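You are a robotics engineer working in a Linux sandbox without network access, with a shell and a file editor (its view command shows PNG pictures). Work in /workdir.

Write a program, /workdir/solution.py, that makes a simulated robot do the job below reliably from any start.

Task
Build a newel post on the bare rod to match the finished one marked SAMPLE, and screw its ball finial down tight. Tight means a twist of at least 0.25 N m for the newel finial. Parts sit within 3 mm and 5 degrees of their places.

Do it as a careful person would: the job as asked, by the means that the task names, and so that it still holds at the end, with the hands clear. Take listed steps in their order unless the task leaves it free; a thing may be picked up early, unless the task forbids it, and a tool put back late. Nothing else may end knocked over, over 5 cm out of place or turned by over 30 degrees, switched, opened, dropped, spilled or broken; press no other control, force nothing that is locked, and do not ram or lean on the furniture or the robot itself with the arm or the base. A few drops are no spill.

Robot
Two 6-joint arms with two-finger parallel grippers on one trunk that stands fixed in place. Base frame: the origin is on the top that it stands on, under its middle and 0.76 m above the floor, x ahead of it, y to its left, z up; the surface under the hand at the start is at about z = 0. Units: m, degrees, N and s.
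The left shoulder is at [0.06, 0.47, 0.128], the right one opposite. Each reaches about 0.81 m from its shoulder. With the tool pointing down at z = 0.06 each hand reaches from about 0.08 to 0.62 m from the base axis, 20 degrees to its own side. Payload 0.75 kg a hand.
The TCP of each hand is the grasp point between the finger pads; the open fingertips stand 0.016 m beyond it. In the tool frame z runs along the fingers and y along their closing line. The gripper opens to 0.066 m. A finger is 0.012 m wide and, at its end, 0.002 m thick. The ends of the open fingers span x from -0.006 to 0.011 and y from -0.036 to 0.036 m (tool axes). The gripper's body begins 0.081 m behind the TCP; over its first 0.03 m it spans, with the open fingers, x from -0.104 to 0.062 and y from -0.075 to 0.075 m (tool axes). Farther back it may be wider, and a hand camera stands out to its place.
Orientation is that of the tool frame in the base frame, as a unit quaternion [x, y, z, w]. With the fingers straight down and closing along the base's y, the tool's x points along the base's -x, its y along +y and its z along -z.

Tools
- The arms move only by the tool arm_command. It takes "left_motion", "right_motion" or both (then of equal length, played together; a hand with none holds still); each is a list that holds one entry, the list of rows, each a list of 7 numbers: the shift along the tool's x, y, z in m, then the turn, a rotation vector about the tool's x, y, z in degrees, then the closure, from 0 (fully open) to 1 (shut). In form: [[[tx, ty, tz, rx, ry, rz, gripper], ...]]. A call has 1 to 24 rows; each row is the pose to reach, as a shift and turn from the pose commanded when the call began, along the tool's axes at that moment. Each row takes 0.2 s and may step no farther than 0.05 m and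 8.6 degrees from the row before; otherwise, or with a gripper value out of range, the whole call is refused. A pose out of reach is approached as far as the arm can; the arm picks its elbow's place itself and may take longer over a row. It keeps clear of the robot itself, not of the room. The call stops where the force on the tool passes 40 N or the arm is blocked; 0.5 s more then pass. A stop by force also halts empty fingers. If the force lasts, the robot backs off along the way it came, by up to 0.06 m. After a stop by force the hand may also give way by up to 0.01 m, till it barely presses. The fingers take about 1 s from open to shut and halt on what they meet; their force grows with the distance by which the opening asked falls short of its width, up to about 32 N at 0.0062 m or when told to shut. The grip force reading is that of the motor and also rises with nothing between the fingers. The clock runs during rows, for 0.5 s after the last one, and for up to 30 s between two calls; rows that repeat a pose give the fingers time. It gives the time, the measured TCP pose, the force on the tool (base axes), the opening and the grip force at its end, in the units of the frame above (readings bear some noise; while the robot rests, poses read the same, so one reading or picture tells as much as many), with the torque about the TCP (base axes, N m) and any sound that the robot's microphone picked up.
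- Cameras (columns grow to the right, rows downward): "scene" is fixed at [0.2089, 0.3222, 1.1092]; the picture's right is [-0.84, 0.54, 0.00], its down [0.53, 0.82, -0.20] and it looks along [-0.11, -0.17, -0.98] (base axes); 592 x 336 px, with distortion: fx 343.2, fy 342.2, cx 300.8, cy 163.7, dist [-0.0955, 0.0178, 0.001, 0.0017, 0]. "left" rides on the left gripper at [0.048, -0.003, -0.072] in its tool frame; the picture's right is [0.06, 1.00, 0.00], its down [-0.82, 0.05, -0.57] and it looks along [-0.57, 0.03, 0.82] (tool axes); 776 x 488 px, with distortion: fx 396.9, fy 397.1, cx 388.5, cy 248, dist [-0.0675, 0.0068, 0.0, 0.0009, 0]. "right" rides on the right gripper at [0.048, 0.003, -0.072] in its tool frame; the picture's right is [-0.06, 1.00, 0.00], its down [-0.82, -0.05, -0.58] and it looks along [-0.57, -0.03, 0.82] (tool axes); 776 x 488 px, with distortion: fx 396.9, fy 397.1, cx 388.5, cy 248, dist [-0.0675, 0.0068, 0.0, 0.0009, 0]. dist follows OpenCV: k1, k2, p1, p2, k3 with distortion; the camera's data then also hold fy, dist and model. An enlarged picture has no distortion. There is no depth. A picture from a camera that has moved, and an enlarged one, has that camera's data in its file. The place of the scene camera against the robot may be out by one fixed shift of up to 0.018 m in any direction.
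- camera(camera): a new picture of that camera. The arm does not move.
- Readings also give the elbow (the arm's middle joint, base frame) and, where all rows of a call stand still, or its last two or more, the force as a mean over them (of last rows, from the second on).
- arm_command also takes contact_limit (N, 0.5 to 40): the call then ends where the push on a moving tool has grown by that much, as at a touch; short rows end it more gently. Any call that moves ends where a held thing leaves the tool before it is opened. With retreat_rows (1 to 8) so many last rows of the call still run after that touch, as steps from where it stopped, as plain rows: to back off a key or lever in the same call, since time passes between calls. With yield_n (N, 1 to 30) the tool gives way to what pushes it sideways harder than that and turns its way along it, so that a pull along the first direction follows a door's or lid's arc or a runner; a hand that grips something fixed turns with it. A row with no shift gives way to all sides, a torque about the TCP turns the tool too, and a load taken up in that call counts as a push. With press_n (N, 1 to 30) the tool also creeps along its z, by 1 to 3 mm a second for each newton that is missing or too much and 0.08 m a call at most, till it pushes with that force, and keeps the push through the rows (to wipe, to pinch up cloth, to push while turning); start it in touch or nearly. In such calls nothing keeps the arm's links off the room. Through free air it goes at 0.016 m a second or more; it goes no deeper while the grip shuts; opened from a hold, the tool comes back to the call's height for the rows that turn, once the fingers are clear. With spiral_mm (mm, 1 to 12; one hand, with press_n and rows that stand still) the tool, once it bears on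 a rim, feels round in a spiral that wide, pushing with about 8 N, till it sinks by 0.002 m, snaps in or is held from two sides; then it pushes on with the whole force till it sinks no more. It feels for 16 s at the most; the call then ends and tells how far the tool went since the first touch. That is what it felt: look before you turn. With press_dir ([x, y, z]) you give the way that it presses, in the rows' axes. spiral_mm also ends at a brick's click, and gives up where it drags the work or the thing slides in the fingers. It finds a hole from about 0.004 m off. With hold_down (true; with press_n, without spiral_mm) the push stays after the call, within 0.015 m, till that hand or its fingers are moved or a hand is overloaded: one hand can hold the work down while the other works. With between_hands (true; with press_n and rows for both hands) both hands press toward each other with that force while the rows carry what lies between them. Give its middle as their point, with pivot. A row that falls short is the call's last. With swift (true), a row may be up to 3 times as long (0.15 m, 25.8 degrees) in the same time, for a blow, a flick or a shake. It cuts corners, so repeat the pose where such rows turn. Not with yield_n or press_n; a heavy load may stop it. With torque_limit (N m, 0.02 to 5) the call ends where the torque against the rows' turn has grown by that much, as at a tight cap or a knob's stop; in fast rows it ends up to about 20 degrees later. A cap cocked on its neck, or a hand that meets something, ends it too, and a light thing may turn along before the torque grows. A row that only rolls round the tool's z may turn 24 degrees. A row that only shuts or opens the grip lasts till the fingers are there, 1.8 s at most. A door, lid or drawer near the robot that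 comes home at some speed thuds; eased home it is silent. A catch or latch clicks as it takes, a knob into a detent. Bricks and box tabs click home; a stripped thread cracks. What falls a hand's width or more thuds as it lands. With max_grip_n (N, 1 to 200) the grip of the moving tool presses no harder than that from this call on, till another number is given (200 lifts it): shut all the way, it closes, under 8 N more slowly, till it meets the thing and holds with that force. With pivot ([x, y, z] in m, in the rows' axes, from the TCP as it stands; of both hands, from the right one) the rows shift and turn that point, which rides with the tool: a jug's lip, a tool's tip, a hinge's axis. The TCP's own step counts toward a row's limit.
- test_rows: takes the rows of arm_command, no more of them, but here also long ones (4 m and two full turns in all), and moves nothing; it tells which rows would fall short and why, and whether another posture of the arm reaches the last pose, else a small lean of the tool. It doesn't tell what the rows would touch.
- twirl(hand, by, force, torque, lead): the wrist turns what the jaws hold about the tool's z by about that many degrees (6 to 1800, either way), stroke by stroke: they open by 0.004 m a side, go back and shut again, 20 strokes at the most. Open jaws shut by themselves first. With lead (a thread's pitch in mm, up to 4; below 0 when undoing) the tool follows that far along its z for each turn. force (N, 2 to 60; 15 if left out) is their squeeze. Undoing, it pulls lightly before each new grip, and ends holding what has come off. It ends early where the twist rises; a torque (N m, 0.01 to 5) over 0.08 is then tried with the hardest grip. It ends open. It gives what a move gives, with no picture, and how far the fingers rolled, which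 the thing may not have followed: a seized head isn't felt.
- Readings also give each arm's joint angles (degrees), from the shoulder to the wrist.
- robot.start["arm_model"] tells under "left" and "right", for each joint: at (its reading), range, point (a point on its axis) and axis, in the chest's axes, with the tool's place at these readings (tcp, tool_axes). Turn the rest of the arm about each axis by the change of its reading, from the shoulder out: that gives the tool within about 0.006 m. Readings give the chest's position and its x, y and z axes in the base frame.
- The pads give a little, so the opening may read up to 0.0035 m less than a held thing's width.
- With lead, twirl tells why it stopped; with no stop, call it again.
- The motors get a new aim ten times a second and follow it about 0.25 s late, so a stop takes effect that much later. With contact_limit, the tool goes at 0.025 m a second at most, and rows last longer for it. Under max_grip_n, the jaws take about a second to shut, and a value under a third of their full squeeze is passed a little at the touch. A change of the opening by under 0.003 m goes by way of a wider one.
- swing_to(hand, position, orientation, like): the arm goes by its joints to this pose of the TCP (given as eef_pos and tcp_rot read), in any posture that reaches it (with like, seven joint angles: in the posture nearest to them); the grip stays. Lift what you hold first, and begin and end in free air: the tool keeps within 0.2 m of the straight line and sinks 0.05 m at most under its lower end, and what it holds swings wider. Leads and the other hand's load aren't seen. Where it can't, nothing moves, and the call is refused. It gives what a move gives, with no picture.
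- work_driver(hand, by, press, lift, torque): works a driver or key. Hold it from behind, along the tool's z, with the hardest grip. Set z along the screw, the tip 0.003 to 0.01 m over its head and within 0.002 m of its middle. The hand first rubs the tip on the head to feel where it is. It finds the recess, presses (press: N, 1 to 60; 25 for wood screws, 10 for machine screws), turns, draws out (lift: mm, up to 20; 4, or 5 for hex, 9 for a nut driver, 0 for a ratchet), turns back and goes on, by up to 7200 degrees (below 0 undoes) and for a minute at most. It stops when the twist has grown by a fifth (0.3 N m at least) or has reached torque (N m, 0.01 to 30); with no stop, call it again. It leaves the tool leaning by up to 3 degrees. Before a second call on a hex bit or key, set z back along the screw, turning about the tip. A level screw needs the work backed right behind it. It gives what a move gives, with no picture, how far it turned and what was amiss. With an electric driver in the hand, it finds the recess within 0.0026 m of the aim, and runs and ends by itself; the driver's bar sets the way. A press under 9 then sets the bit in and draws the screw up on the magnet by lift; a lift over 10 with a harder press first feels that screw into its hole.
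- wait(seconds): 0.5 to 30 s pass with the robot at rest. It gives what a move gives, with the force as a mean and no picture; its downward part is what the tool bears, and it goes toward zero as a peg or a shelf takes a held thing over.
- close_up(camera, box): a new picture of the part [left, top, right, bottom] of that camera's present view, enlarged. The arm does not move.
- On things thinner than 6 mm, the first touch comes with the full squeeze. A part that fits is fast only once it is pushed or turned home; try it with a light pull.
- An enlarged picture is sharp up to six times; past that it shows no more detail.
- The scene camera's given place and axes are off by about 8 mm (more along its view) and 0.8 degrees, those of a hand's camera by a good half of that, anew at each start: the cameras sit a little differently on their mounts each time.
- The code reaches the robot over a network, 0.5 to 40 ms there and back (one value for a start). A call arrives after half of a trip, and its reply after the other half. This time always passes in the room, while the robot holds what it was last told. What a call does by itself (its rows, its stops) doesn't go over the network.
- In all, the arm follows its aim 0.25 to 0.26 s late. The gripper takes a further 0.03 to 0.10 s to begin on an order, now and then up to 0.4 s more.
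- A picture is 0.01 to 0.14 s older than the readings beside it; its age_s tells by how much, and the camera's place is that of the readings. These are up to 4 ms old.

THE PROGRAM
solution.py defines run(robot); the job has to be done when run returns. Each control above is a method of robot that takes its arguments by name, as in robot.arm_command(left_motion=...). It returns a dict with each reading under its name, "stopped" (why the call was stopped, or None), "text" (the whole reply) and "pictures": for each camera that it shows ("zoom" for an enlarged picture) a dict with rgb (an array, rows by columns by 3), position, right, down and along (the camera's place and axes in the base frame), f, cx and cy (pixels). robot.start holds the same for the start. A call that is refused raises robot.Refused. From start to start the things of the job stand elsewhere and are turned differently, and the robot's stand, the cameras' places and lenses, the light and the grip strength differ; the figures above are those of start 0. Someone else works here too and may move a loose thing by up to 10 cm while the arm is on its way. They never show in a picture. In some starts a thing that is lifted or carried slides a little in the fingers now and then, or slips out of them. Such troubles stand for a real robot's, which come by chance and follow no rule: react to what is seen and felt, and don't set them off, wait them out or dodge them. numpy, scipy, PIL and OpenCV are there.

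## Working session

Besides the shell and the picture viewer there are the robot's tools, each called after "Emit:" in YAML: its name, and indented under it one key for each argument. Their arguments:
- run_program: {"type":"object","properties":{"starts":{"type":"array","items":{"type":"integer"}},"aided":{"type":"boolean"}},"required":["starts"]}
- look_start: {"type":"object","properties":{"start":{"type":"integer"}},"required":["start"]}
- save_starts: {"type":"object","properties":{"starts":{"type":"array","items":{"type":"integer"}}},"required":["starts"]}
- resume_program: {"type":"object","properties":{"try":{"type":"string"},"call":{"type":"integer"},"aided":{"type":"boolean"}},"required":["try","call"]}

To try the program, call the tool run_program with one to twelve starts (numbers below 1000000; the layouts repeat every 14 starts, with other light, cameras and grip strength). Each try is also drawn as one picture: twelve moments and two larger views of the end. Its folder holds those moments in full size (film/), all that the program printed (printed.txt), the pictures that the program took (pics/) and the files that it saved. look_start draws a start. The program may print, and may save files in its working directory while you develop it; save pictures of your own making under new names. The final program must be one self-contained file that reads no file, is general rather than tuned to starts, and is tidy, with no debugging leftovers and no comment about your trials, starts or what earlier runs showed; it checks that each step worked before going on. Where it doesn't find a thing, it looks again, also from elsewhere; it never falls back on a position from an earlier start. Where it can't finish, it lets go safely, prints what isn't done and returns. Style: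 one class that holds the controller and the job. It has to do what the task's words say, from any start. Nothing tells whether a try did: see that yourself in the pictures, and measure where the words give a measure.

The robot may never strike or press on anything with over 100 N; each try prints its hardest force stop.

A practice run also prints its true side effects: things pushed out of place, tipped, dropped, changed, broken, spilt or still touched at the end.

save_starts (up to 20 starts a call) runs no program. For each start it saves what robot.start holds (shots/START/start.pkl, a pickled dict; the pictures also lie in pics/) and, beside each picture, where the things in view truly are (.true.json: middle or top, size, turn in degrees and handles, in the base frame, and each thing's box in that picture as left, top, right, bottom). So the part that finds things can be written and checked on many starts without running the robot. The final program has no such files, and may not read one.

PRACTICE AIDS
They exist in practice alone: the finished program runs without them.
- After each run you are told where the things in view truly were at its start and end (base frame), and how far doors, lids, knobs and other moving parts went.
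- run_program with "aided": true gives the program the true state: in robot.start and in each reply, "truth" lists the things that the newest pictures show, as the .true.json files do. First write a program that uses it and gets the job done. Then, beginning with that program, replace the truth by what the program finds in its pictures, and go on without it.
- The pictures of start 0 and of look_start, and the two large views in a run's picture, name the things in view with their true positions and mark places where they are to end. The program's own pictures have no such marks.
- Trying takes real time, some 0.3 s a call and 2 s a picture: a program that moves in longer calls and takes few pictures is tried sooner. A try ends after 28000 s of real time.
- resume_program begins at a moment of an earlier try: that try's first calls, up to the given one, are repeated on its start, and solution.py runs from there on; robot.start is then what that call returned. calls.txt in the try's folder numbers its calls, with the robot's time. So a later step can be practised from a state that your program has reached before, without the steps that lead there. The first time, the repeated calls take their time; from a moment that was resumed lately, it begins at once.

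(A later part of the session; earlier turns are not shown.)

```bash
cd /workdir && cat src/a_head.py src/b_vision.py
```

```text
"""Build a newel post on the bare rod to match the sample, and screw its finial tight.

One hand carries the parts with its fingers leaning, so that its camera looks straight down
and the rod passes the gripper while a part is lowered to its seat. The hand that reaches
over the rod upright then turns the finial down. Lengths are in metres, angles in degrees.
"""
import contextlib
import functools
import itertools
from types import SimpleNamespace

import cv2
import numpy as np
from scipy.optimize import least_squares, linear_sum_assignment
from scipy.spatial.distance import cdist
from scipy.spatial.transform import Rotation

UP = np.array([0.0, 0.0, 1.0])

# The arm: link lengths, joint ranges, and how far a joint rests from its command.
ELBOW_OFFSET, UPPER_ARM, FOREARM, WRIST_TO_TCP, LINK_RADIUS = 0.06, 0.30, 0.30, 0.20, 0.033
LEAST_REACH = 0.188
JOINT_LOW = np.array([-175.0, -104.0, 2.0, -175.0, -105.0, -175.0])
JOINT_HIGH = np.array([175.0, 70.0, 178.0, 175.0, 126.0, 175.0])
JOINT_PLAY = np.array([0.13, 0.92, 0.50, 0.13, 0.20, 0.18])
JOINT_SAG = np.array([0.0, -1.13, -0.45, 0.0, 0.0, 0.0])
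JOINT_SCATTER = np.array([0.09, 0.14, 0.21, 0.16, 0.18, 0.14])
SAG_PER_METRE = np.array([0.4, 3.0, 2.0, 1.0, 1.0, 1.0])
FULL_OPENING = 0.066
PAD_X = 0.0025
PINCH = np.array([PAD_X, 0.0, 0.009])
BALL_DEPTH = 0.006

# The robot's own mast and arm bases, as upright cylinders (x, y, radius, top, rounding of the top).
# The mast is taken stouter than it is, since a hand knows its place against it only to a centimetre.
ROBOT_POSTS = [(0.0, 0.0, 0.055, 0.04, 0.0), (0.0, 0.0, 0.042, 0.09, 0.0), (0.0, 0.0, 0.032, 1.0, 0.0),
               (0.06, 0.47, 0.105, 0.025, 0.0), (0.06, 0.47, 0.075, 0.16, 0.0),
               (0.06, -0.47, 0.105, 0.025, 0.0), (0.06, -0.47, 0.075, 0.16, 0.0)]
MAST_CLEARANCE = 0.085

# Outline of a fingertip in tool axes (y from the inner face), as the hand camera sees it.
FINGER_OUTLINE = np.array([[0.0147, 0.0050, -0.010], [0.0077, 0.0002, 0.016],
                           [-0.0027, 0.0002, 0.016], [-0.0096, 0.0019, -0.006]])

# The foot plate with its rod, and the board that the parts wait on.
PLATE_HALF, PLATE_TOP, FIRST_SEAT, BOLT_OFFSET, BOLT_RADIUS = 0.07, 0.008, 0.010, 0.0542, 0.0054
ROD_RADIUS, ROD_TIP_RADIUS, ROD_TOP = 0.005, 0.004, 0.237
BOARD_TOP, BORE_RIM, POST_RADIUS = 0.015, 0.0075, 0.03
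THREAD_PITCH, THREAD_START, FINIAL_START, FINIAL_GAP, TIGHT_TORQUE = 0.0015, 0.2153, 0.234, 0.0108, 0.25

# The lean of the fingers that lets the rod pass the gripper, how high over the rod a part arrives,
# and a height that clears both posts.
THREADING_LEAN, HOVER, CLEAR_HEIGHT = 44, 0.04, 0.36
ATTEMPTS = 6

# The stages of coming down on a part: the height over it, the length of a row, and how far round it is sought.
APPROACH = [(0.1, 0.03, 0.025), (0.045, 0.015, 0.006), (0.02, 0.007, 0.004), (0, 0.004, 0.003), (0, 0.004, 0.003)]

# Views of the plate as (distance, lean, twist), and how far the six joints and a camera's mount may be out.
CALIBRATION_VIEWS = [(0.41, 40, 25), (0.38, 45, 70), (0.37, 25, 45)]
CALIBRATION_DOUBT = np.array([1.4, 0.7, 0.7, 3.0, 3.0, 3.0, 0.4, 0.4, 0.4])

# Lengths of confirmed edge that hint at a part, and that leave no doubt of it.
FAINT, PLAIN = 0.046, 0.06

# Where a hand looks for things on its own side of the bench, the nearest place first.
SEARCH_SPOTS = [(0.12, 0.17), (0.14, 0.28), (0.2, 0.05), (0.26, 0.22), (0.06, 0.14), (0.3, 0.0)]

# Where it looks for a part, one view after the other, from where the part was last.
SURVEY_OFFSETS = np.array([(0, 0, 0), (0, 0, 0), (0.05, 0.05, 0), (-0.1, 0, 0), (0.12, 0, 0), (0, -0.12, 0),
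                           (0, 0.12, 0)])


def turned_part(outline, circles, grip, brass=False):
    """A part of revolution: outline and crisp circles as (radius, height), and where to hold it.

    Its crown is the height of the point that shows best from above.
    """
    outline = np.array(outline, float)
    return SimpleNamespace(outline=outline, circles=circles, grip=grip, brass=brass,
                           radius=outline[:, 0].max(), height=outline[-1, 1],
                           crown=outline[-1, 1] if circles else grip)


def ball_outline(radius, middle, latitude):
    """Outline of a ball from this latitude up to its top."""
    angles = np.radians(np.linspace(latitude, 90, 21))
    return list(zip(radius * np.cos(angles), middle + radius * np.sin(angles)))


FINIAL = "finial"
PARTS = {
    "foot cover": turned_part(
        [(0.030, 0.0003), (0.030, 0.0140), (0.0263, 0.0144), (0.0263, 0.0181), (0.0225, 0.0185),
         (0.0225, 0.022)], [(BORE_RIM, 0.022), (0.0222, 0.022), (0.026, 0.0182)], 0.009),
    "tube": turned_part(
        [(0.019, 0.0), (0.019, 0.055)], [(BORE_RIM, 0.055), (0.019, 0.055)], 0.035),
    "collar": turned_part(
        [(0.0255, 0.0003), (0.0255, 0.0128), (0.0217, 0.0132), (0.0217, 0.016)],
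        [(BORE_RIM, 0.016), (0.0214, 0.016)], 0.009, brass=True),
    "urn": turned_part(
        [(0.018, 0.0), (0.0172, 0.005), (0.0142, 0.011), (0.021, 0.0183), (0.0275, 0.029), (0.0288, 0.036),
         (0.0288, 0.040), (0.0257, 0.0465), (0.018, 0.053), (0.018, 0.060)],
        [(BORE_RIM, 0.060), (0.018, 0.060)], 0.037),
    "bead": turned_part(
        [(0.0135, 0.0), (0.0186, 0.004), (0.0223, 0.009), (0.0242, 0.0135), (0.026, 0.0165), (0.0249, 0.0198),
         (0.0267, 0.023), (0.0249, 0.0262), (0.026, 0.0295), (0.0242, 0.0325), (0.0223, 0.037), (0.0186, 0.042),
         (0.0135, 0.046)], [(BORE_RIM, 0.046)], 0.023, brass=True),
    "neck ring": turned_part(
        [(0.022, 0.0003), (0.022, 0.0128), (0.0187, 0.0132), (0.0187, 0.016)],
        [(BORE_RIM, 0.016), (0.0184, 0.016)], 0.009),
    FINIAL: turned_part(
        [(0.0152, 0.0), (0.0152, 0.0068), (0.0122, 0.008)] + ball_outline(0.0236, 0.0357, -61),
        [], 0.0357),
}


def top_of(stack):
    """The height that these parts come to on the plate."""
    return FIRST_SEAT + sum(PARTS[name].height for name in stack)


def stacked(stack):
    """The rod with these parts on it, from the plate up, as one part."""
    outlines = [PARTS[name].outline * [1, 0.9999] + [0, top_of(stack[:i])] for i, name in enumerate(stack)]
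    if FINIAL not in stack:
        outlines.append([(ROD_RADIUS, top_of(stack)), (ROD_RADIUS, ROD_TOP)])
    return turned_part(np.vstack(outlines), [], 0.0)


# ---------------------------------------------------------------- geometry

def turn(axis, degrees):
    """The rotation matrix about the x, y or z axis."""
    i, j = {"x": (1, 2), "y": (2, 0), "z": (0, 1)}[axis]
    matrix = np.eye(3)
    matrix[i, i] = matrix[j, j] = np.cos(np.radians(degrees))
    matrix[j, i] = np.sin(np.radians(degrees))
    matrix[i, j] = -matrix[j, i]
    return matrix


def from_rotvec(degrees):
    return Rotation.from_rotvec(degrees, degrees=True).as_matrix()


def to_rotvec(matrix):
    return Rotation.from_matrix(matrix).as_rotvec(degrees=True)


def unit(vector):
    return vector / (np.linalg.norm(vector, axis=-1, keepdims=True) + 1e-12)


def level_distance(a, b):
    return np.hypot(*(a[:2] - b[:2]))


def heading(azimuth):
    return np.array([np.cos(np.radians(azimuth)), np.sin(np.radians(azimuth)), 0.0])


def bearing(vector):
    return np.degrees(np.arctan2(vector[1], vector[0]))


def fan(step, widest):
    """Angles to both sides of 0, the smallest first."""
    return sorted(range(-widest, widest + 1, step), key=abs)


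def straight_line(start, end, step, angle):
    """Poses on the straight way between two poses, at most this step and this angle apart."""
    spin = to_rotvec(start[1].T @ end[1])
    count = int(max(np.linalg.norm(end[0] - start[0]) / step, np.linalg.norm(spin) / angle)) + 1
    return [(start[0] + (end[0] - start[0]) * t, start[1] @ from_rotvec(spin * t))
            for t in np.arange(1, count + 1) / count]


def leaning_tool(azimuth, lean):
    """Tool axes with level jaws, the fingers leaning toward the azimuth and the camera on top."""
    return turn("z", azimuth) @ turn("y", 180 - lean) @ turn("z", 180)


def tool_angles(tool):
    """The azimuth and the lean of a tool with level jaws."""
    azimuth = bearing(np.cross(UP, tool[:, 1]))
    return azimuth, np.degrees(np.arctan2(tool[:, 2] @ heading(azimuth), -tool[2, 2]))


def forward_kinematics(arm, q):
    axes = turn("z", arm.sense * q[0]) @ turn("y", q[1])
    point = arm.shoulder + axes @ [ELBOW_OFFSET, 0, UPPER_ARM]
    axes = axes @ turn("y", q[2])
    point = point + FOREARM * axes[:, 2]
    axes = axes @ turn("z", arm.sense * q[3]) @ turn("y", q[4]) @ turn("z", arm.sense * q[5])
    return point + WRIST_TO_TCP * axes[:, 2], axes


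def in_range(q, margin):
    return np.all(q > JOINT_LOW + margin) and np.all(q < JOINT_HIGH - margin)


def inverse_kinematics(arm, point, axes, margin=0.0):
    """Joint angles with the wrist bent forward, or None where the pose is out of reach."""
    wrist = point - WRIST_TO_TCP * axes[:, 2] - arm.shoulder
    reach, upper = np.linalg.norm(wrist), np.hypot(ELBOW_OFFSET, UPPER_ARM)
    if reach > upper + FOREARM - 0.001 - 0.002 * margin:
        return None
    crook = np.degrees(np.arctan2(ELBOW_OFFSET, UPPER_ARM))
    at_shoulder = np.degrees(np.arccos((upper**2 + reach**2 - FOREARM**2) / (2 * upper * reach)))
    at_elbow = np.degrees(np.arccos((upper**2 + FOREARM**2 - reach**2) / (2 * upper * FOREARM)))
    waist = bearing(wrist)
    shoulder = np.degrees(np.arctan2(np.hypot(*wrist[:2]), wrist[2])) - at_shoulder - crook
    elbow = 180 - at_elbow + crook
    rest = (turn("z", waist) @ turn("y", shoulder + elbow)).T @ axes
    q = np.array([arm.sense * waist, shoulder, elbow, arm.sense * bearing(rest[:, 2]),
                  np.degrees(np.arccos(np.clip(rest[2, 2], -1, 1))),
                  arm.sense * bearing([-rest[2, 0], rest[2, 1]])])
    return q if in_range(q, margin) else None


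def box_points(x, y, z, counts):
    grids = [np.linspace(*span, count) for span, count in zip((x, y, z), counts)]
    return np.stack(np.meshgrid(*grids), -1).reshape(-1, 3)


def surface_points(part):
    """Points on a cylinder round the part, in its own axes."""
    return np.array([part.radius * heading(angle) + height * UP
                     for angle in range(0, 360, 30) for height in (0, part.height)])


@functools.cache
def finger_points(opening):
    """Points over both fingers, in tool axes."""
    points = [(x, side * (opening / 2 + y), 0.016 - 0.068 * t)
              for t in np.linspace(0, 1, 9) for side in (-1, 1)
              for x in (-0.003 - 0.023 * t, PAD_X, 0.008 + 0.020 * t)
              for y in (0.004 * t, 0.003 + 0.010 * t + 0.014 * t * t)]
    roots = [box_points((-0.022, 0.022), (side * opening / 2, side * (opening / 2 + 0.028)),
                        (-0.081, -0.05), (3, 3, 3)) for side in (-1, 1)]
    return np.vstack([points] + roots)


HAND_BODY = np.vstack([
    box_points((-0.032, 0.024), (-0.075, 0.075), (-0.111, -0.081), (4, 11, 2)),
    box_points((-0.035, 0.024), (-0.035, 0.035), (-0.23, -0.11), (3, 4, 7)),
    box_points((0.044, 0.062), (-0.012, 0.012), (-0.090, -0.070), (2, 3, 2)),
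    [(x, y, z) for y in (-0.023, 0.0, 0.023)
     for x, z in ((-0.103, -0.094), (-0.113, -0.116), (-0.084, -0.103), (-0.064, -0.112))]])


def link_points(arm, q):
    """Points along the middle of the upper arm and the forearm."""
    upper = turn("z", arm.sense * q[0]) @ turn("y", q[1])
    elbow = arm.shoulder + upper @ [ELBOW_OFFSET, 0, UPPER_ARM]
    return np.vstack([arm.shoulder + np.outer(np.linspace(0.15, UPPER_ARM, 6), upper[:, 2]),
                      elbow + np.outer(np.linspace(0, FOREARM, 11), (upper @ turn("y", q[2]))[:, 2])])


def gap_to_posts(points, posts):
    """Least distance from the points to upright cylinders given as (x, y, radius, top, rounding)."""
    x, y, radius, top, rounding = np.asarray(posts, float).T
    sideways = np.hypot(points[:, :1] - x, points[:, 1:2] - y) - radius + rounding
    above = points[:, 2:] - top + rounding
    outside = np.hypot(np.maximum(sideways, 0), np.maximum(above, 0))
    return (outside + np.minimum(np.maximum(sideways, above), 0) - rounding).min()


def cylinder_round(name, foot):
    """An upright cylinder that takes in a standing part."""
    part = PARTS[name]
    return (*foot[:2], part.radius, foot[2] + part.height, part.radius if name == FINIAL else 0.0)


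# ---------------------------------------------------------------- vision

def make_view(picture, position=None, axes=None, rgb=None):
    """A picture with its lens and the camera's pose; `blind` marks what the robot itself hides."""
    if axes is None:
        position = np.array(picture["position"], float)
        axes = np.stack([picture["right"], picture["down"], picture["along"]], 1)
        axes = Rotation.from_matrix(axes).as_matrix()
    if rgb is None:
        rgb = np.asarray(picture["rgb"], np.float32)
        rgb = rgb * np.float32(140 / max(np.percentile(rgb, 70), 20))
    smooth = cv2.GaussianBlur(rgb, (0, 0), 0.9)
    return SimpleNamespace(
        rgb=rgb, position=position, axes=axes, blind=np.zeros(rgb.shape[:2], np.uint8), heeded=1, fields={},
        focal=np.array([picture["f"], picture.get("fy", picture["f"])]),
        centre=np.array([picture["cx"], picture["cy"]]),
        dist=np.array(picture.get("dist", np.zeros(5)), float),
        gradient=[cv2.Sobel(smooth, -1, *order, ksize=3) / 8 for order in ((1, 0), (0, 1))])


def ignore_backdrop(view, backdrop):
    """Heed only those edges of a view that lie where it differs from an earlier one of the same scene."""
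    now, before = (cv2.GaussianBlur(picture.rgb, (0, 0), 1.5) + 5 for picture in (view, backdrop))
    change = np.abs(now - np.median(now / before, axis=(0, 1)) * before).max(2)
    slope = np.hypot(*backdrop.gradient).max(2)
    changed = (change > 5 + cv2.dilate(slope, np.ones((5, 5)))).astype(np.uint8)
    changed = cv2.dilate(cv2.morphologyEx(changed, cv2.MORPH_OPEN, np.ones((3, 3))), np.ones((11, 11)))
    view.heeded, view.fields = changed[..., None], {}
    view.gradient = [gradient * view.heeded for gradient in view.gradient]


def project(view, points):
    """The pixels at which a view shows these points."""
    local = (points - view.position) @ view.axes
    flat = np.clip(local[..., :2] / np.maximum(local[..., 2:], 1e-4), -1.6, 1.6)
    x, y = flat[..., 0], flat[..., 1]
    k1, k2, p1, p2 = view.dist[:4]
    r2 = x * x + y * y
    scale = 1 + k1 * r2 + k2 * r2 * r2
    bent = np.stack([x * scale + 2 * p1 * x * y + p2 * (r2 + 2 * x * x),
                     y * scale + p1 * (r2 + 2 * y * y) + 2 * p2 * x * y], -1)
    return bent * view.focal + view.centre


def sample(image, pixels, outside=0):
    """The image's values at an array of pixel positions."""
    flat = pixels.reshape(-1, 2).astype(np.float32)
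    padded = np.vstack([flat, np.zeros((-len(flat) % 1024, 2), np.float32)]).reshape(-1, 1024, 2)
    values = cv2.remap(image, padded, None, cv2.INTER_LINEAR, borderValue=[outside] * 4)
    return values.reshape(-1, *image.shape[2:])[:len(flat)].reshape(*pixels.shape[:-1], *image.shape[2:])
< truncated lines 327-543 >
...ess: -guess[0])[:3])


def on_floor(view, part, position, floor):
    """Where a part would stand on a floor of this height, with its crown at the same place in the picture."""
    sight = position + part.crown * UP - view.position
    return position + (floor - position[2]) * sight / sight[2]


def fit_standing(view, part, guess, search):
    """Fit a part that stands on the board or, if the picture clearly says so, on the bench."""
    board, bench = (fit_part(view, part, on_floor(view, part, guess, floor), search, 0.003) for floor in (BOARD_TOP, 0))
    return bench if bench.support > board.support + 0.1 else board


def fit_crown(view, part, crown):
    """Fit the top face of a part, or its ball, to a view from above, however the rest of it is tilted."""
    if part.circles:
        radius = part.outline[-1, 0]
        part = turned_part([(radius, part.height - 0.0001), (radius, part.height)], part.circles, part.height)
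    fit = fit_part(view, part, crown - part.crown * UP, 0.001, 0.001)
    if fit.support < 0.7:
        fit = best_fit([fit, fit_part(view, part, crown - part.crown * UP, 0.012, 0.008)])
    fit.position = fit.position + part.crown * fit.axes[:, 2]
    return fit


def rod_lean(view, plate, stack, half):
    """The small rotation of a fitted plate that puts its rod, which ends at its tip, on the picture's."""
    edges, weights = rod_edges((view.position - plate.position) @ plate.axes, top_of(stack))
    flanks = edges[edges[:, 2] < ROD_TOP - 1e-6, :2][[0, -1]]
    beyond = [line_edges([*flank, ROD_TOP + 0.005], [*flank, ROD_TOP + 0.02], 5) for flank in flanks]
    edges, weights = np.vstack([edges, *beyond]), np.r_[weights, np.full(10, -0.04)]
    shifts = level_grid([0, 0], half, 0.0005, 0).reshape(-1, 3)
    standing = placed(edges, plate.position, plate.axes)
    points = standing[:, :3] + shifts[:, None] * edges[:, 2:3] / ROD_TOP
    shift = shifts[(edge_agreement(view, standing, points) @ weights).argmax()]
    return from_rotvec(np.degrees(np.cross(UP, shift) / ROD_TOP))


def fit_post(view, position, axes, stack, doubt):
    """Fit the plate and its rod to a view, tilting them by about `doubt` degrees at the most.

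    The result's `tip` is the top of the rod, and it has a support for the plate and for the rod.
    """
    def plate_model(camera):
        return unhidden(plate_edges(), stacked(stack), camera)

    edges = placed(plate_model((view.position - position) @ axes), position, axes)
    shift, _ = best_shift(view, edges, level_grid([0, 0], 0.02, 0.001, 0).reshape(-1, 3))
    plate = best_fit(fit_pose(view, plate_model, start, axes, (0.03, 0.03, 0.007 * doubt), (doubt, doubt, 4),
                              (8, 6, 4, 3)) for start in (position, position + shift))
    axes = rod_lean(view, plate, stack, min(0.008 * doubt, 0.016)) @ plate.axes
    rod, weights = rod_edges((view.position - plate.position) @ axes, top_of(stack))
    fit = fit_pose(view, lambda camera: np.vstack([plate_model(camera), rod]), plate.position, axes,
                   (0.01, 0.01, 0.007 * doubt), (doubt / 2, doubt / 2, 2), (4, 3, 2, 2))
    fit.rod_support = np.average(fit.confirmed[-len(rod):], weights=weights)
    fit.plate_support, fit.tip = plate.support, fit.position + ROD_TOP * fit.axes[:, 2]
    return fit


def peaks(scores, count, spacing):
    """The indices of the highest places of a map, at least `spacing` cells apart."""
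    tops = scores >= cv2.dilate(scores, np.ones((2 * spacing + 1,) * 2))
    return sorted(zip(*np.nonzero(tops & (scores > 0))), key=lambda cell: -scores[cell])[:count]


def search_plates(view, centre, half):
    """The two most plate-like places within `half` of the centre, as (position, yaw)."""
    step, size = 0.002, 56
    grid = level_grid(centre, half + size * step, step, PLATE_TOP)
    pixels = project(view, grid)
    seen = cv2.erode(is_visible(view, pixels).astype(np.uint8), np.ones((5, 5)))
    field = edge_field(sample(view.rgb, pixels), 1.2) * seen[..., None]
    poses, maps = list(itertools.product(range(0, 90, 3), (0.96, 1.0, 1.04))), []
    for yaw, scale in poses:
        edges = placed(plate_edges(), np.zeros(3), turn("z", yaw))
        cells = np.round(edges[:, :2] * scale / step).astype(int) + size
        wanted = -(edges[:, 3] + 1j * edges[:, 4]) ** 2
        template = np.zeros((2 * size + 1, 2 * size + 1, 2), np.float32)
        np.add.at(template, (cells[:, 1], cells[:, 0]), np.stack([wanted.real, wanted.imag], 1))
        maps.append(cv2.matchTemplate(field, template, cv2.TM_CCORR))
    best = np.argmax(maps, axis=0)
    return [(grid[row + size, column + size] * [1, 1, 0], poses[best[row, column]][0])
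            for row, column in peaks(np.max(maps, axis=0), 2, 30)]


def is_post(fit):
    return fit.support > 0.6 and fit.rod_support > 0.55


def is_plate(fit):
    return fit.plate_support > 0.6


def find_post(view, centre, half, stack, doubt, proof=is_post):
    """The fit of the plate whose rod carries this stack, or None if the view doesn't show it."""
    fits = (fit_post(view, position, turn("z", yaw), stack, doubt)
            for position, yaw in search_plates(view, centre, half))
    return next(filter(proof, fits), None)


def find_plates(view, centre, half):
    """The fits of the plates near the centre, whatever stands on them."""
    fits = [fit_pose(view, lambda camera: plate_edges(), position, turn("z", yaw), 0.02, 1, (8, 6, 4, 3))
            for position, yaw in search_plates(view, centre, half)]
    return [fit for fit in fits if fit.support > 0.6]


def find_label(view, centre, half):
    """The middle of the sample's red label, if it lies within `half` of the centre."""
    step = 0.002
    grid = level_grid(centre, half, step, PLATE_TOP)
    red, green, blue = np.moveaxis(sample(view.rgb, project(view, grid)), -1, 0)
    mask = ((red > 2.2 * np.maximum(green, blue)) & (red > 70)).astype(np.uint8)
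    count, labels = cv2.connectedComponents(cv2.morphologyEx(mask, cv2.MORPH_CLOSE, np.ones((7, 7))))
    blobs = [grid[labels == label] for label in range(1, count)]
    blobs = [blob for blob in blobs if 0.0004 < len(blob) * step**2 < 0.0025]
    return max(blobs, key=len).mean(0) * [1, 1, 0] if blobs else None


def warmth(view):
    """How much redder than the bench each pixel is: below -0.1 for steel that mirrors the ceiling."""
    if "warmth" not in view.fields:
        smooth = cv2.GaussianBlur(view.rgb, (0, 0), 1.5) + 8
        ratio = np.log(smooth[..., 0] / smooth[..., 2])
        view.fields["warmth"] = ratio - np.median(ratio[(view.blind == 0) & (smooth.mean(2) > 70)])
    return view.fields["warmth"]


def steel_share(view, part, position):
    """The share of a standing part's top that has the colour of steel, seen from above."""
    top = sample(warmth(view), project(view, circle_edges(position + part.height * UP, 0.0105, 24)[:, :3]))
    return np.mean(top < -0.04)


def evidence_for(view, part, position):
    """The length of the part's edges that a view from above bears out, less what it belies."""
    spacing = 0.002
    edges = placed(part_edges(part, view.position - position, spacing), position, np.eye(3))
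    edges = edges[is_visible(view, project(view, edges[:, :3]))]
    length = spacing * (edge_agreement(view, edges, edges[:, :3], 1.0) - 0.2).sum()
    if not part.circles:
        length = (length + 0.04) * np.clip(2 * glint(view, part, position) - 0.2, 0, 1)
    if not part.brass:
        length *= np.clip((steel_share(view, part, position) - 0.4) / 0.3, 0, 1)
    return length * colour_match(view, part, position, (0.6, 0.75, 0.9, 1.0, 1.1))


def glint(view, part, position):
    """From 0 to 1, how clearly the middle of a polished ball mirrors a lamp while its rim stays dull."""
    rings = np.stack([circle_edges(position + part.grip * UP, share * part.radius, 40)[:, :3]
                      for share in (0.1, 0.2, 0.3, 0.4, 0.5, 0.8)])
    light = sample(view.rgb, project(view, rings)).mean(2)
    return np.clip(light[:-1].max() / (np.percentile(light[-1], 80) + 1) - 1, 0, 1)


def colour_match(view, part, position, radii=(0.6, 0.75, 0.9)):
    """From 1 where the part's body shows the colour of its metal to 0 where it shows the other's."""
    sight = unit(view.position - position)
    across = unit(np.cross(sight, heading(30)))
    ring = circle_edges(np.zeros(3), part.radius, 40)[:, :2] @ [across, np.cross(sight, across)]
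    points = position + part.grip * UP + np.multiply.outer(radii, ring)
    brass = brassiness(sample(view.rgb, project(view, points))).mean(1).max()
    return np.clip(brass / 0.4 if part.brass else (0.6 - brass) / 0.3, 0, 1)


def find_parts(view, centres, reach, taken):
    """The evidence for each named part within reach of its centre, and its place. Some places are taken."""
    spots, claims, names = list(taken), {}, list(centres)
    for name, centre in centres.items():
        part, grid = PARTS[name], level_grid(centre, reach, 0.002, BOARD_TOP)
        rings = np.vstack([circle_edges(height * UP, radius, 20)
                           for radius, height in part.circles[:2] + [(part.radius, part.grip)]])
        scores = edge_agreement(view, placed(rings, centre, np.eye(3)), grid[:, :, None] + rings[:, :3]).mean(2)
        scores *= np.linalg.norm((grid - centre)[..., :2], axis=2) < reach
        for cell in peaks(scores.astype(np.float32), 12, 12):
            claim = locate_part(view, part, grid[cell])
            spot = next((i for i, place in enumerate(spots) if level_distance(place, claim[1]) < 0.03), len(spots))
            if spot == len(spots):
                spots.append(claim[1])
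            if claim[0] > claims.get((name, spot), [0])[0]:
                claims[name, spot] = claim
    free = range(len(taken), len(spots))
    table = np.array([[claims.get((name, spot), [0])[0] for spot in free] for name in names], ndmin=2)
    return {names[row]: claims[names[row], free[column]]
            for row, column in zip(*linear_sum_assignment(table, maximize=True)) if table[row, column] > FAINT}


def locate_part(view, part, guess):
    """The evidence for a part near the guess, on the board or on the bench, and its place on the board."""
    def matched(place):
        edges = placed(part_edges(part, view.position - place), place, np.eye(3))
        return place + best_shift(view, edges, level_grid([0, 0], 0.004, 0.0005, 0).reshape(-1, 3), 1.0)[0]

    places = [matched(on_floor(view, part, guess, floor)) for floor in (BOARD_TOP, 0)]
    return max(evidence_for(view, part, place) for place in places), places[0]


def read_order(view, foot, axes):
    """The order of the parts on a finished post, by the outline and the colour at every height."""
    names = [name for name in PARTS if name != FINIAL]
    camera = (view.position - foot) @ axes

    @functools.cache
    def merit(name, below):
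        part, height = PARTS[name], top_of(below) * UP
        edges = part_edges(turned_part(part.outline, [], 0.0), camera - height, 0.001)
        across = np.abs(edges[:, :3] @ unit(np.cross(UP, camera))) > 0.9 * np.hypot(*edges[:, :2].T)
        flanks = placed(edges[across], foot + axes @ height, axes)
        agreement = edge_agreement(view, flanks, flanks[:, :3]).mean()
        front = box_points((0, 0), (-0.008, 0.008), (0.003, part.height - 0.003), (1, 5, 9)) + height
        front = (front + [0.8 * part.radius, 0, 0]) @ (axes @ turn("z", bearing(camera))).T + foot
        brass = brassiness(sample(view.rgb, project(view, front))).mean()
        return part.height * (agreement + 0.5 * (brass if part.brass else -brass))

    best = max(itertools.permutations(names),
               key=lambda order: sum(merit(name, frozenset(order[:i])) for i, name in enumerate(order)))
    return [*best, FINIAL]


def fit_sample(view, plate):
    """The order of the parts on a finished post, and the share of its outline that then fits."""
    ball, top = PARTS[FINIAL], top_of(PARTS) - PARTS[FINIAL].height
    seat = plate.position + top * plate.axes[:, 2]
    edges = placed(part_edges(ball, view.position - seat), seat, np.eye(3))
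    shift, _ = best_shift(view, edges, np.outer(np.linspace(-0.012, 0.012, 49), view.axes[:, 0]))
    axes = from_rotvec(np.degrees(np.cross(UP, shift)) / top) @ plate.axes
    order = read_order(view, plate.position, axes)
    fit = fit_pose(view, lambda camera: np.vstack([plate_edges(), part_edges(stacked(order), camera)]),
                   plate.position, axes, 0.005, 1, (4, 3, 2))
    return order, fit.confirmed[len(plate_edges()):].mean()


def side_axes(view, point):
    """Level toward the camera, level across its sight, and up, as the rows of a matrix."""
    toward = unit((view.position - point) * [1, 1, 0])
    return np.stack([toward, np.cross(UP, toward), UP])


def side_shifts(view, point, half, step):
    """Shifts across the sight of a camera that looks from the side."""
    count = 2 * int(half / step) + 1
    return box_points((0, 0), (-half, half), (-half, half), (1, count, count)) @ side_axes(view, point)


def fit_tip(view, tip, stack, search):
    """Fit the top of the post to an enlarged view from the side. Its `position` is the tip's."""
    shoulder = max(THREAD_START, top_of(stack))
    thread = [(0.0045, shoulder + 0.0001), (0.0045, ROD_TOP - 0.002), (ROD_TIP_RADIUS, ROD_TOP - 0.0018),
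              (ROD_TIP_RADIUS, ROD_TOP)]
    post = turned_part(np.vstack([stacked(stack).outline[:-1], [(ROD_RADIUS, shoulder)], thread]),
                       [(ROD_RADIUS, THREAD_START), (ROD_TIP_RADIUS, ROD_TOP)], 0.0)

    def top(camera):
        edges = part_edges(post, camera + ROD_TOP * UP, 0.001)
        return placed(edges[edges[:, 2] > ROD_TOP - 0.042], -ROD_TOP * UP, np.eye(3))

    edges = placed(top(view.position - tip), tip, np.eye(3))
    shifts = [best_shift(view, edges, side_shifts(view, tip, half, 0.0003))[0] for half in {0.003, search}]
    return best_fit(fit_pose(view, top, tip + shift, np.eye(3), 0.0005, 0.2, (4, 3)) for shift in shifts)


def fit_from_side(view, part, position, axes, slide, tilt):
    """Fit a part to an enlarged view from the side, if it may have slid and tilted this far."""
    middle, toward = part.crown * UP, side_axes(view, position)[0]
    shifts, guesses = side_shifts(view, position, slide, 0.0005), []
    for angle in np.arange(-tilt, tilt + 0.1, 2):
        tilted = from_rotvec(angle * toward) @ axes
        start = position + (axes - tilted) @ middle
        edges = placed(part_edges(part, (view.position - start) @ tilted, 0.002), start, tilted)
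        shift, score = best_shift(view, edges, shifts, 2.0)
        guesses.append((score - 0.002 * abs(angle) - 3 * np.linalg.norm(shift), start + shift, tilted))
    _, start, tilted = max(guesses, key=lambda guess: guess[0])
    return fit_pose(view, lambda camera: part_edges(part, camera, 0.0015), start, tilted,
                    0.001, 0.7, (5, 4, 3), middle)
```

```bash
cd /workdir && cat src/c_ctrl.py
```

```text
# ---------------------------------------------------------------- the controller and the job

@contextlib.contextmanager
def noting_setback():
    """Report a step that failed, and go on after it."""
    try:
        yield
    except RuntimeError as trouble:
        print(f"Setback: {trouble}.")


class NewelBuilder:
    """Drives the robot and builds the post. A step that fails raises RuntimeError."""

    def __init__(self, robot):
        self.robot = robot
        self.readings = robot.start
        self.arms = [self.describe_arm(hand) for hand in ("left", "right")]
        self.rod = None             # where the plate with the rod was seen last
        self.sample = None          # where the sample stands
        self.order = list(PARTS)    # the sample's parts from the bottom up, once it has been read
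        self.loose = {}             # where the parts that are still to be fitted stand
        self.last_seen = {}         # about where each part was last, on the bench or in a hand
        self.stack = []             # the parts on the rod, from the bottom up

    def describe_arm(self, hand):
        """An arm's build, its last command, what is learnt of its errors, and what it has seen and holds."""
        model, picture = self.robot.start["arm_model"][hand], self.robot.start["pictures"][hand]
        tcp, tool = np.array(self.readings[hand + "_eef_pos"]), np.array(model["tool_axes"]).T
        shoulder = np.add(self.readings["chest position"], model["point"][1])
        camera = make_view(picture)
        return SimpleNamespace(
            hand=hand, shoulder=shoulder, side=np.sign(shoulder[1]), sense=np.sign(model["axis"][0][2]),
            command=(tcp, tool), closure=0.0, trend=np.zeros(6), offsets=np.zeros(6),
            lag=np.stack([JOINT_SAG, JOINT_PLAY], 1),
            lag_doubt=np.array([np.diag([0.2, 0.03 + 0.15 * play]) ** 2 for play in JOINT_PLAY]),
            mount=tool.T @ (camera.position - tcp), mount_axes=tool.T @ camera.axes,
            mount_twist=np.zeros(3), post=None, backdrop=None, held=None)

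    def other(self, arm):
        return self.arms[arm is self.arms[0]]

    def nearest_arm(self, point):
        return min(self.arms, key=lambda arm: np.linalg.norm(arm.shoulder - point))

    # ------------------------------------------------------------ commanding the soft arms

    def call(self, control, **arguments):
        """Use one of the robot's controls, and keep the readings that it gives."""
        try:
            reply = getattr(self.robot, control)(**arguments)
        except self.robot.Refused as refusal:
            raise RuntimeError(f"{control} was refused: {refusal}") from refusal
        if "left_eef_pos" in reply:
            self.readings = reply
        return reply

    def reading(self, arm, name):
        return np.array(self.readings[f"{arm.hand}_{name}"], float)

    def joints(self, arm):
        """The joint readings, made finer with the TCP reading."""
        coarse = np.delete(self.reading(arm, "joint angles"), 2)
        fine = inverse_kinematics(arm, self.reading(arm, "eef_pos"), forward_kinematics(arm, coarse)[1])
        return fine if fine is not None and np.abs(fine - coarse).max() < 2 else coarse

    def pose(self, arm):
        """Where the TCP truly is, as far as the calibration knows."""
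        return forward_kinematics(arm, self.joints(arm) + arm.offsets)

    def aim(self, arm, q, point, axes):
        """The joint readings of a pose, and the command that gets there from q against friction."""
        goal = inverse_kinematics(arm, point, axes)
        if goal is None:
            raise RuntimeError(f"the {arm.hand} arm can't reach {np.round(point, 3)}")
        goal = goal - arm.offsets
        arm.trend = np.where(np.abs(goal - q) > 0.03, np.sign(goal - q), arm.trend)
        return goal, goal + arm.lag[:, 0] + arm.trend * arm.lag[:, 1]

    def learn_lag(self, arm, before):
        """Update each joint's sag and play from the move just made, as a Kalman filter does."""
        q, commanded = self.joints(arm), inverse_kinematics(arm, *arm.command)
        if commanded is None or np.abs(commanded - q).max() > 12:
            return
        for joint, (lag, doubt) in enumerate(zip(arm.lag, arm.lag_doubt)):
            share = np.array([1.0, arm.trend[joint]])
            surprise = commanded[joint] - q[joint] - share @ lag
            sliding = (q[joint] - before[joint]) * arm.trend[joint] > 0.08
            if sliding or surprise * arm.trend[joint] > 0:
                gain = doubt @ share / (share @ doubt @ share + JOINT_SCATTER[joint] ** 2)
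                lag += gain * surprise
                doubt -= np.outer(gain, share @ doubt)

    def doubt_sag(self, arm, distance):
        """The sag changes with the posture, and with the load as if the hand had gone some way."""
        arm.lag_doubt[:, 0, 0] += (distance * SAG_PER_METRE) ** 2 + 0.02**2

    def send(self, arm, poses, **options):
        """Command a run of poses as rows. Gives the reason if the robot stopped short."""
        rows, last = [], arm.command
        for pose in poses:
            rows += straight_line(last, pose, 0.048, 25 if options.get("swift") else 8.3)
            last = pose
        for first in range(0, len(rows), 24):
            batch, (origin, frame) = rows[first:first + 24], arm.command
            motion = [np.r_[frame.T @ (point - origin), to_rotvec(frame.T @ axes), arm.closure].tolist()
                      for point, axes in batch]
            reply = self.call("arm_command", **{arm.hand + "_motion": [motion]}, **options)
            arm.command = batch[-1]
            if reply["stopped"] or "out of reach" in reply["text"]:
                lag = 0 if reply["stopped"] else arm.lag[:, 0] + arm.trend * arm.lag[:, 1]
                arm.command = forward_kinematics(arm, self.joints(arm) + lag)
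                arm.lag_doubt[:, 0, 0] += 0.3**2
                return reply["stopped"] or "a pose was out of reach"
        return None

    def follow(self, arm, path, free=True, **options):
        """Take the true TCP through these poses. Says whether a limit on the torque ended the move.

        In free air the arm's sag is learnt on the way.
        """
        q = start = self.joints(arm)
        commands = []
        for pose in path:
            q, command = self.aim(arm, q, *pose)
            commands.append(forward_kinematics(arm, command))
        self.doubt_sag(arm, min(np.linalg.norm(path[-1][0] - self.pose(arm)[0]), 0.2))
        stopped = self.send(arm, commands, **options)
        if arm.held:
            name = arm.held.name
            self.last_seen[name] = self.pose(arm)[0]
            if self.reading(arm, "gripper_width") < arm.held.width - 0.008:
                arm.held = None
                raise RuntimeError(f"the {name} slipped out of the fingers")
        if stopped and not ("torque_limit" in options and "torque" in stopped):
            raise RuntimeError(f"the {arm.hand} arm was stopped: {stopped}")
        if free:
            self.learn_lag(arm, start)
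        return bool(stopped)

    def move(self, arm, point, axes, step=0.025, **options):
        self.follow(arm, straight_line(self.pose(arm), (point, axes), step, 6.0), **options)

    def settle(self, arm, point, axes, tolerance=0.0007):
        """Move to a pose close by and correct until the readings agree with it sideways."""
        for _ in range(4):
            self.move(arm, point, axes, 0.005)
            if np.linalg.norm((self.pose(arm)[0] - point) * [1, 1, 0.3]) < tolerance:
                break

    def set_jaws(self, arm, opening, force=200):
        """Open or shut the jaws where the hand is, and give the opening that they come to."""
        arm.closure = float(np.clip(1 - opening / FULL_OPENING, 0, 1))
        self.send(arm, [arm.command] * 4, max_grip_n=force)
        return float(self.reading(arm, "gripper_width"))

    def grip(self, arm, name, radius, force=200):
        """Shut the jaws on a round thing, and give the opening, which has to suit its size."""
        width = self.set_jaws(arm, 0, force)
        if abs(width + 0.001 - 2 * radius) > 0.0045:
            raise RuntimeError(f"the jaws closed to {1000 * width:.0f} mm on the {name}")
        return width

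    # ------------------------------------------------------------ keeping clear

    def obstacles(self, but=None):
        """Everything known to stand on the bench, as upright cylinders."""
        posts = [cylinder_round(name, place) for name, place in self.loose.items() if name != but]
        if self.sample is not None:
            neck = top_of(PARTS) - PARTS[FINIAL].height
            posts += [(*self.sample[:2], POST_RADIUS, neck, 0.0), cylinder_round(FINIAL, self.sample + neck * UP)]
        if self.rod is not None and but != "post":
            posts += [(*self.rod[:2], ROD_RADIUS, ROD_TOP, 0.0), (*self.rod[:2], POST_RADIUS, top_of(self.stack), 0.0)]
        return np.array(posts + ROBOT_POSTS)

    def posture(self, arm, pose, margin=3.0):
        """The joint angles of a pose, or None if a joint would come within the margin of its stop."""
        q = inverse_kinematics(arm, *pose, margin)
        return q if q is not None and in_range(q - arm.offsets, margin) else None

    def room(self, arm, pose, opening=None, but=None, margin=3.0):
        """How far the arm, and what it holds, stays from everything else at this pose."""
        q = self.posture(arm, pose, margin)
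        if q is None:
            return -1.0
        opening = (1 - arm.closure) * FULL_OPENING if opening is None else opening
        front = finger_points(arm.held.width if arm.held else opening)
        if arm.held:
            front = np.vstack([front, surface_points(PARTS[arm.held.name]) @ arm.held.axes.T + arm.held.position])
        body, front = (points @ pose[1].T + pose[0] for points in (HAND_BODY, front))
        posts, links = self.obstacles(but), link_points(arm, q)
        other = self.other(arm)
        tcp, tool = self.pose(other)
        neighbour = np.vstack([link_points(other, self.joints(other) + other.offsets), HAND_BODY[::3] @ tool.T + tcp])
        return min(gap_to_posts(body, posts), gap_to_posts(front, posts), body[:, 2].min() - BOARD_TOP,
                   gap_to_posts(links, posts) - LINK_RADIUS, np.linalg.norm(links[-1] - arm.shoulder) - LEAST_REACH,
                   cdist(np.vstack([body, front, links]), neighbour).min() - LINK_RADIUS)

    def travel(self, arm, point, axes):
        """Go by the joints to a pose in free air, in as wide an arc as it takes to keep clear."""
        start, goal = self.joints(arm) + arm.offsets, inverse_kinematics(arm, point, axes)
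        if goal is None:
            raise RuntimeError(f"the {arm.hand} arm can't reach {np.round(point, 3)}")
        t = np.linspace(0, 1, int(np.linalg.norm(goal - start) / 7) + 4)[1:, None]
        room_at = functools.partial(self.room, arm, margin=1.0)
        wanted = min(0.03, room_at((point, axes)), max(room_at(self.pose(arm)), 0.01)) - 0.003
        bulges = sorted(itertools.product((0, -15, 15), (0, -10, -25, 15), (0, -15, -35, 20)), key=np.linalg.norm)
        best = None, 0.003
        for bulge in bulges:
            arc = start + t * (goal - start) + 4 * t * (1 - t) * [*bulge, 0, 0, 0]
            path = [forward_kinematics(arm, q) for q in arc]
            room = min(map(room_at, path))
            best = max(best, (path, room), key=lambda plan: plan[1])
            if room > wanted:
                break
        if best[0] is None:
            raise RuntimeError(f"the {arm.hand} arm has no clear way to {np.round(point, 3)}")
        self.follow(arm, best[0])

    def rise(self, arm, height):
        """Lift the hand straight up to this height, or as far as it reaches."""
        point, axes = self.pose(arm)
        path = straight_line((point, axes), (np.array([*point[:2], max(height, point[2])]), axes), 0.02, 6.0)
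        path = list(itertools.takewhile(lambda pose: self.posture(arm, pose) is not None, path))
        if path:
            self.follow(arm, path)

    def park(self, arm):
        self.travel(arm, np.array([arm.shoulder[0] + 0.3, arm.shoulder[1], CLEAR_HEIGHT]), leaning_tool(180, 0))

    def make_way(self, arm, place):
        """Park the other arm if its hand is near a place where this one is to go."""
        if level_distance(self.pose(self.other(arm))[0], place) < 0.19:
            self.park(self.other(arm))

    # ------------------------------------------------------------ looking

    def camera_pose(self, arm, q, offsets, twist):
        """Where a hand's camera is, if the joints are out by these offsets and its mount by this twist."""
        tcp, tool = forward_kinematics(arm, q + offsets)
        tips = np.array([PAD_X, 0, 0.016])
        mount = tips + from_rotvec(twist) @ (arm.mount - tips)
        return tcp + tool @ mount, tool @ from_rotvec(twist) @ arm.mount_axes

    def calibrated(self, arm, picture):
        """A picture from the hand's camera as a view at its true pose, with the fingers masked."""
        q = self.joints(arm)
        view = make_view(picture, *self.camera_pose(arm, q, arm.offsets, arm.mount_twist))
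        view.q, (tcp, tool) = q, self.pose(arm)
        opening = float(self.reading(arm, "gripper_width"))
        for side in (-1, 1):
            outline = FINGER_OUTLINE * [1, side, 1] + [0, side * opening / 2, 0]
            a, b, c, d = project(view, outline @ tool.T + tcp)
            far = 2 * view.focal[0]
            corners = np.array([b + far * unit(a - b), b, c, c + far * unit(d - c)])
            cv2.fillPoly(view.blind, [corners.round().astype(np.int32)], 1)
        view.blind = cv2.dilate(view.blind, np.ones((9, 9), np.uint8))
        return view

    def look(self, arm):
        return self.calibrated(arm, self.call("camera", camera=arm.hand)["pictures"][arm.hand])

    def box_around(self, arm, point):
        """The part of the hand camera's picture that shows a hand's width around the point."""
        lens = make_view(self.robot.start["pictures"][arm.hand],
                         *self.camera_pose(arm, self.joints(arm), arm.offsets, arm.mount_twist))
        size = np.array(lens.blind.shape[::-1])
        reach = 0.065 * lens.focal[0] / np.linalg.norm(point - lens.position)
        middle = np.clip(project(lens, point), reach, size - reach)
        return [int(edge) for edge in (*(middle - reach), *(middle + reach))]

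    def look_closely(self, arm, box):
        view = self.calibrated(arm, self.call("close_up", camera=arm.hand, box=box)["pictures"]["zoom"])
        view.box = box
        return view

    def viewing_pose(self, arm, target, distance, lean, azimuth):
        """The pose whose camera has the target in the middle of its picture."""
        tool = leaning_tool(azimuth, lean)
        return target - tool @ (arm.mount + distance * arm.mount_axes[:, 2]), tool

    def go_to_first(self, arm, poses, room=0.025):
        """Travel to the first of these poses that has room."""
        pose = next((pose for pose in poses if self.room(arm, pose) > room), None)
        if pose is None:
            raise RuntimeError(f"the {arm.hand} hand has no room to look from")
        self.travel(arm, *pose)

    def look_down(self, arm, target, distance, lean, twist):
        """Look at a place from above, the fingers turned by about `twist` from the arm toward the back."""
        self.make_way(arm, target)
        azimuth = bearing(target - arm.shoulder) - arm.side * twist
        self.go_to_first(arm, (self.viewing_pose(arm, target, distance + farther, lean + more, azimuth + change)
                               for more in (0, 10, 20) for farther in (0, 0.04, 0.08) for change in fan(15, 90)))
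        return self.look(arm)

    def look_across(self, arm, foot, azimuth):
        """Look at a post from the side, from about this bearing."""
        self.go_to_first(arm, (self.viewing_pose(arm, foot + 0.14 * UP, 0.32, -34, azimuth + change)
                               for change in fan(10, 120)))
        return self.look(arm)

    # ------------------------------------------------------------ calibrating

    def calibrate(self):
        """Find the arms' joint offsets and their cameras' mounts from three views of the plate each.

        One arm looks before and after the other, so that it shows if the plate is moved meanwhile.
        """
        inner = self.nearest_arm(self.sample)
        outer = self.other(inner)
        for shift in (0, 10, -10):
            sightings = [self.view_plate(arm, distance, lean, twist + shift) for arm, (distance, lean, twist)
                         in zip((outer, outer, inner, inner, inner, outer), 2 * CALIBRATION_VIEWS)]
            for arm in self.arms:
                self.calibrate_mount(arm, [view for viewer, view, _ in sightings if viewer is arm])
            if self.calibrate_joints(sightings):
                return
        raise RuntimeError("the views of the plate don't agree")

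    def view_plate(self, arm, distance, lean, twist):
        """Gives the arm, its view of the plate from above, and the plate's fit in that view."""
        for change in (0, 20, -20, 40):
            view = self.look_down(arm, self.rod, distance, lean, twist + change)
            fit = find_post(view, self.rod, 0.16, self.stack, 4)
            if fit:
                self.rod = fit.position * [1, 1, 0]
                return arm, view, fit
            self.find_rod(arm, 35 + change)
        raise RuntimeError("the plate isn't to be seen from above")

    def calibrate_mount(self, arm, views):
        """Find where the camera sits on the hand from the open fingers, which are dark in every view."""
        darkest = np.minimum(np.max([view.rgb for view in views], axis=0), 110)
        view = make_view(self.robot.start["pictures"][arm.hand], arm.mount, arm.mount_axes, darkest)
        edges = finger_edges(float(self.reading(arm, "gripper_width")))
        shifts = box_points((-0.015, 0.015), (-0.015, 0.015), (-0.015, 0.015), (37, 37, 16)) @ view.axes.T
        shift, _ = best_shift(view, edges, shifts, 3.0)
        fit = fit_pose(view, lambda camera: edges, shift, np.eye(3), 0.003, 0.5, (6, 4, 3, 2), PINCH)
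        if fit.support > 0.6:
            arm.mount, arm.mount_axes = fit.axes.T @ (arm.mount - fit.position), fit.axes.T @ arm.mount_axes

    def calibrate_joints(self, sightings):
        """Fit the joints' offsets to views of a plate that stood still. Says whether the views agree."""
        first = bearing(sightings[0][2].axes[:, 0])

        def misfit(x):
            plate, flat, unknowns = np.array([x[0], x[1], 0]) / 1000, turn("z", x[2]), x[3:].reshape(2, 9)
            errors = [(unknowns / CALIBRATION_DOUBT).ravel()]
            for arm, view, fit in sightings:
                offsets, twist = np.split(unknowns[int(arm is self.arms[1])], [6])
                seen = fit.axes @ turn("z", 90 * np.round((first - bearing(fit.axes[:, 0])) / 90))
                position, axes = self.camera_pose(arm, view.q, offsets, twist)
                errors += [(plate + flat @ seen.T @ (view.position - fit.position) - position) / 0.0015,
                           to_rotvec(flat @ seen.T @ view.axes @ axes.T) / 0.3]
            return np.concatenate(errors)

        best = least_squares(misfit, np.r_[1000 * self.rod[:2], first, np.zeros(18)])
        agreed = np.abs(best.fun).max() < 3.5
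        if agreed:
            self.rod = np.array([*best.x[:2], 0]) / 1000
            for arm, unknowns in zip(self.arms, best.x[3:].reshape(2, 9)):
                arm.offsets, arm.mount_twist = np.split(unknowns, [6])
        return agreed
```

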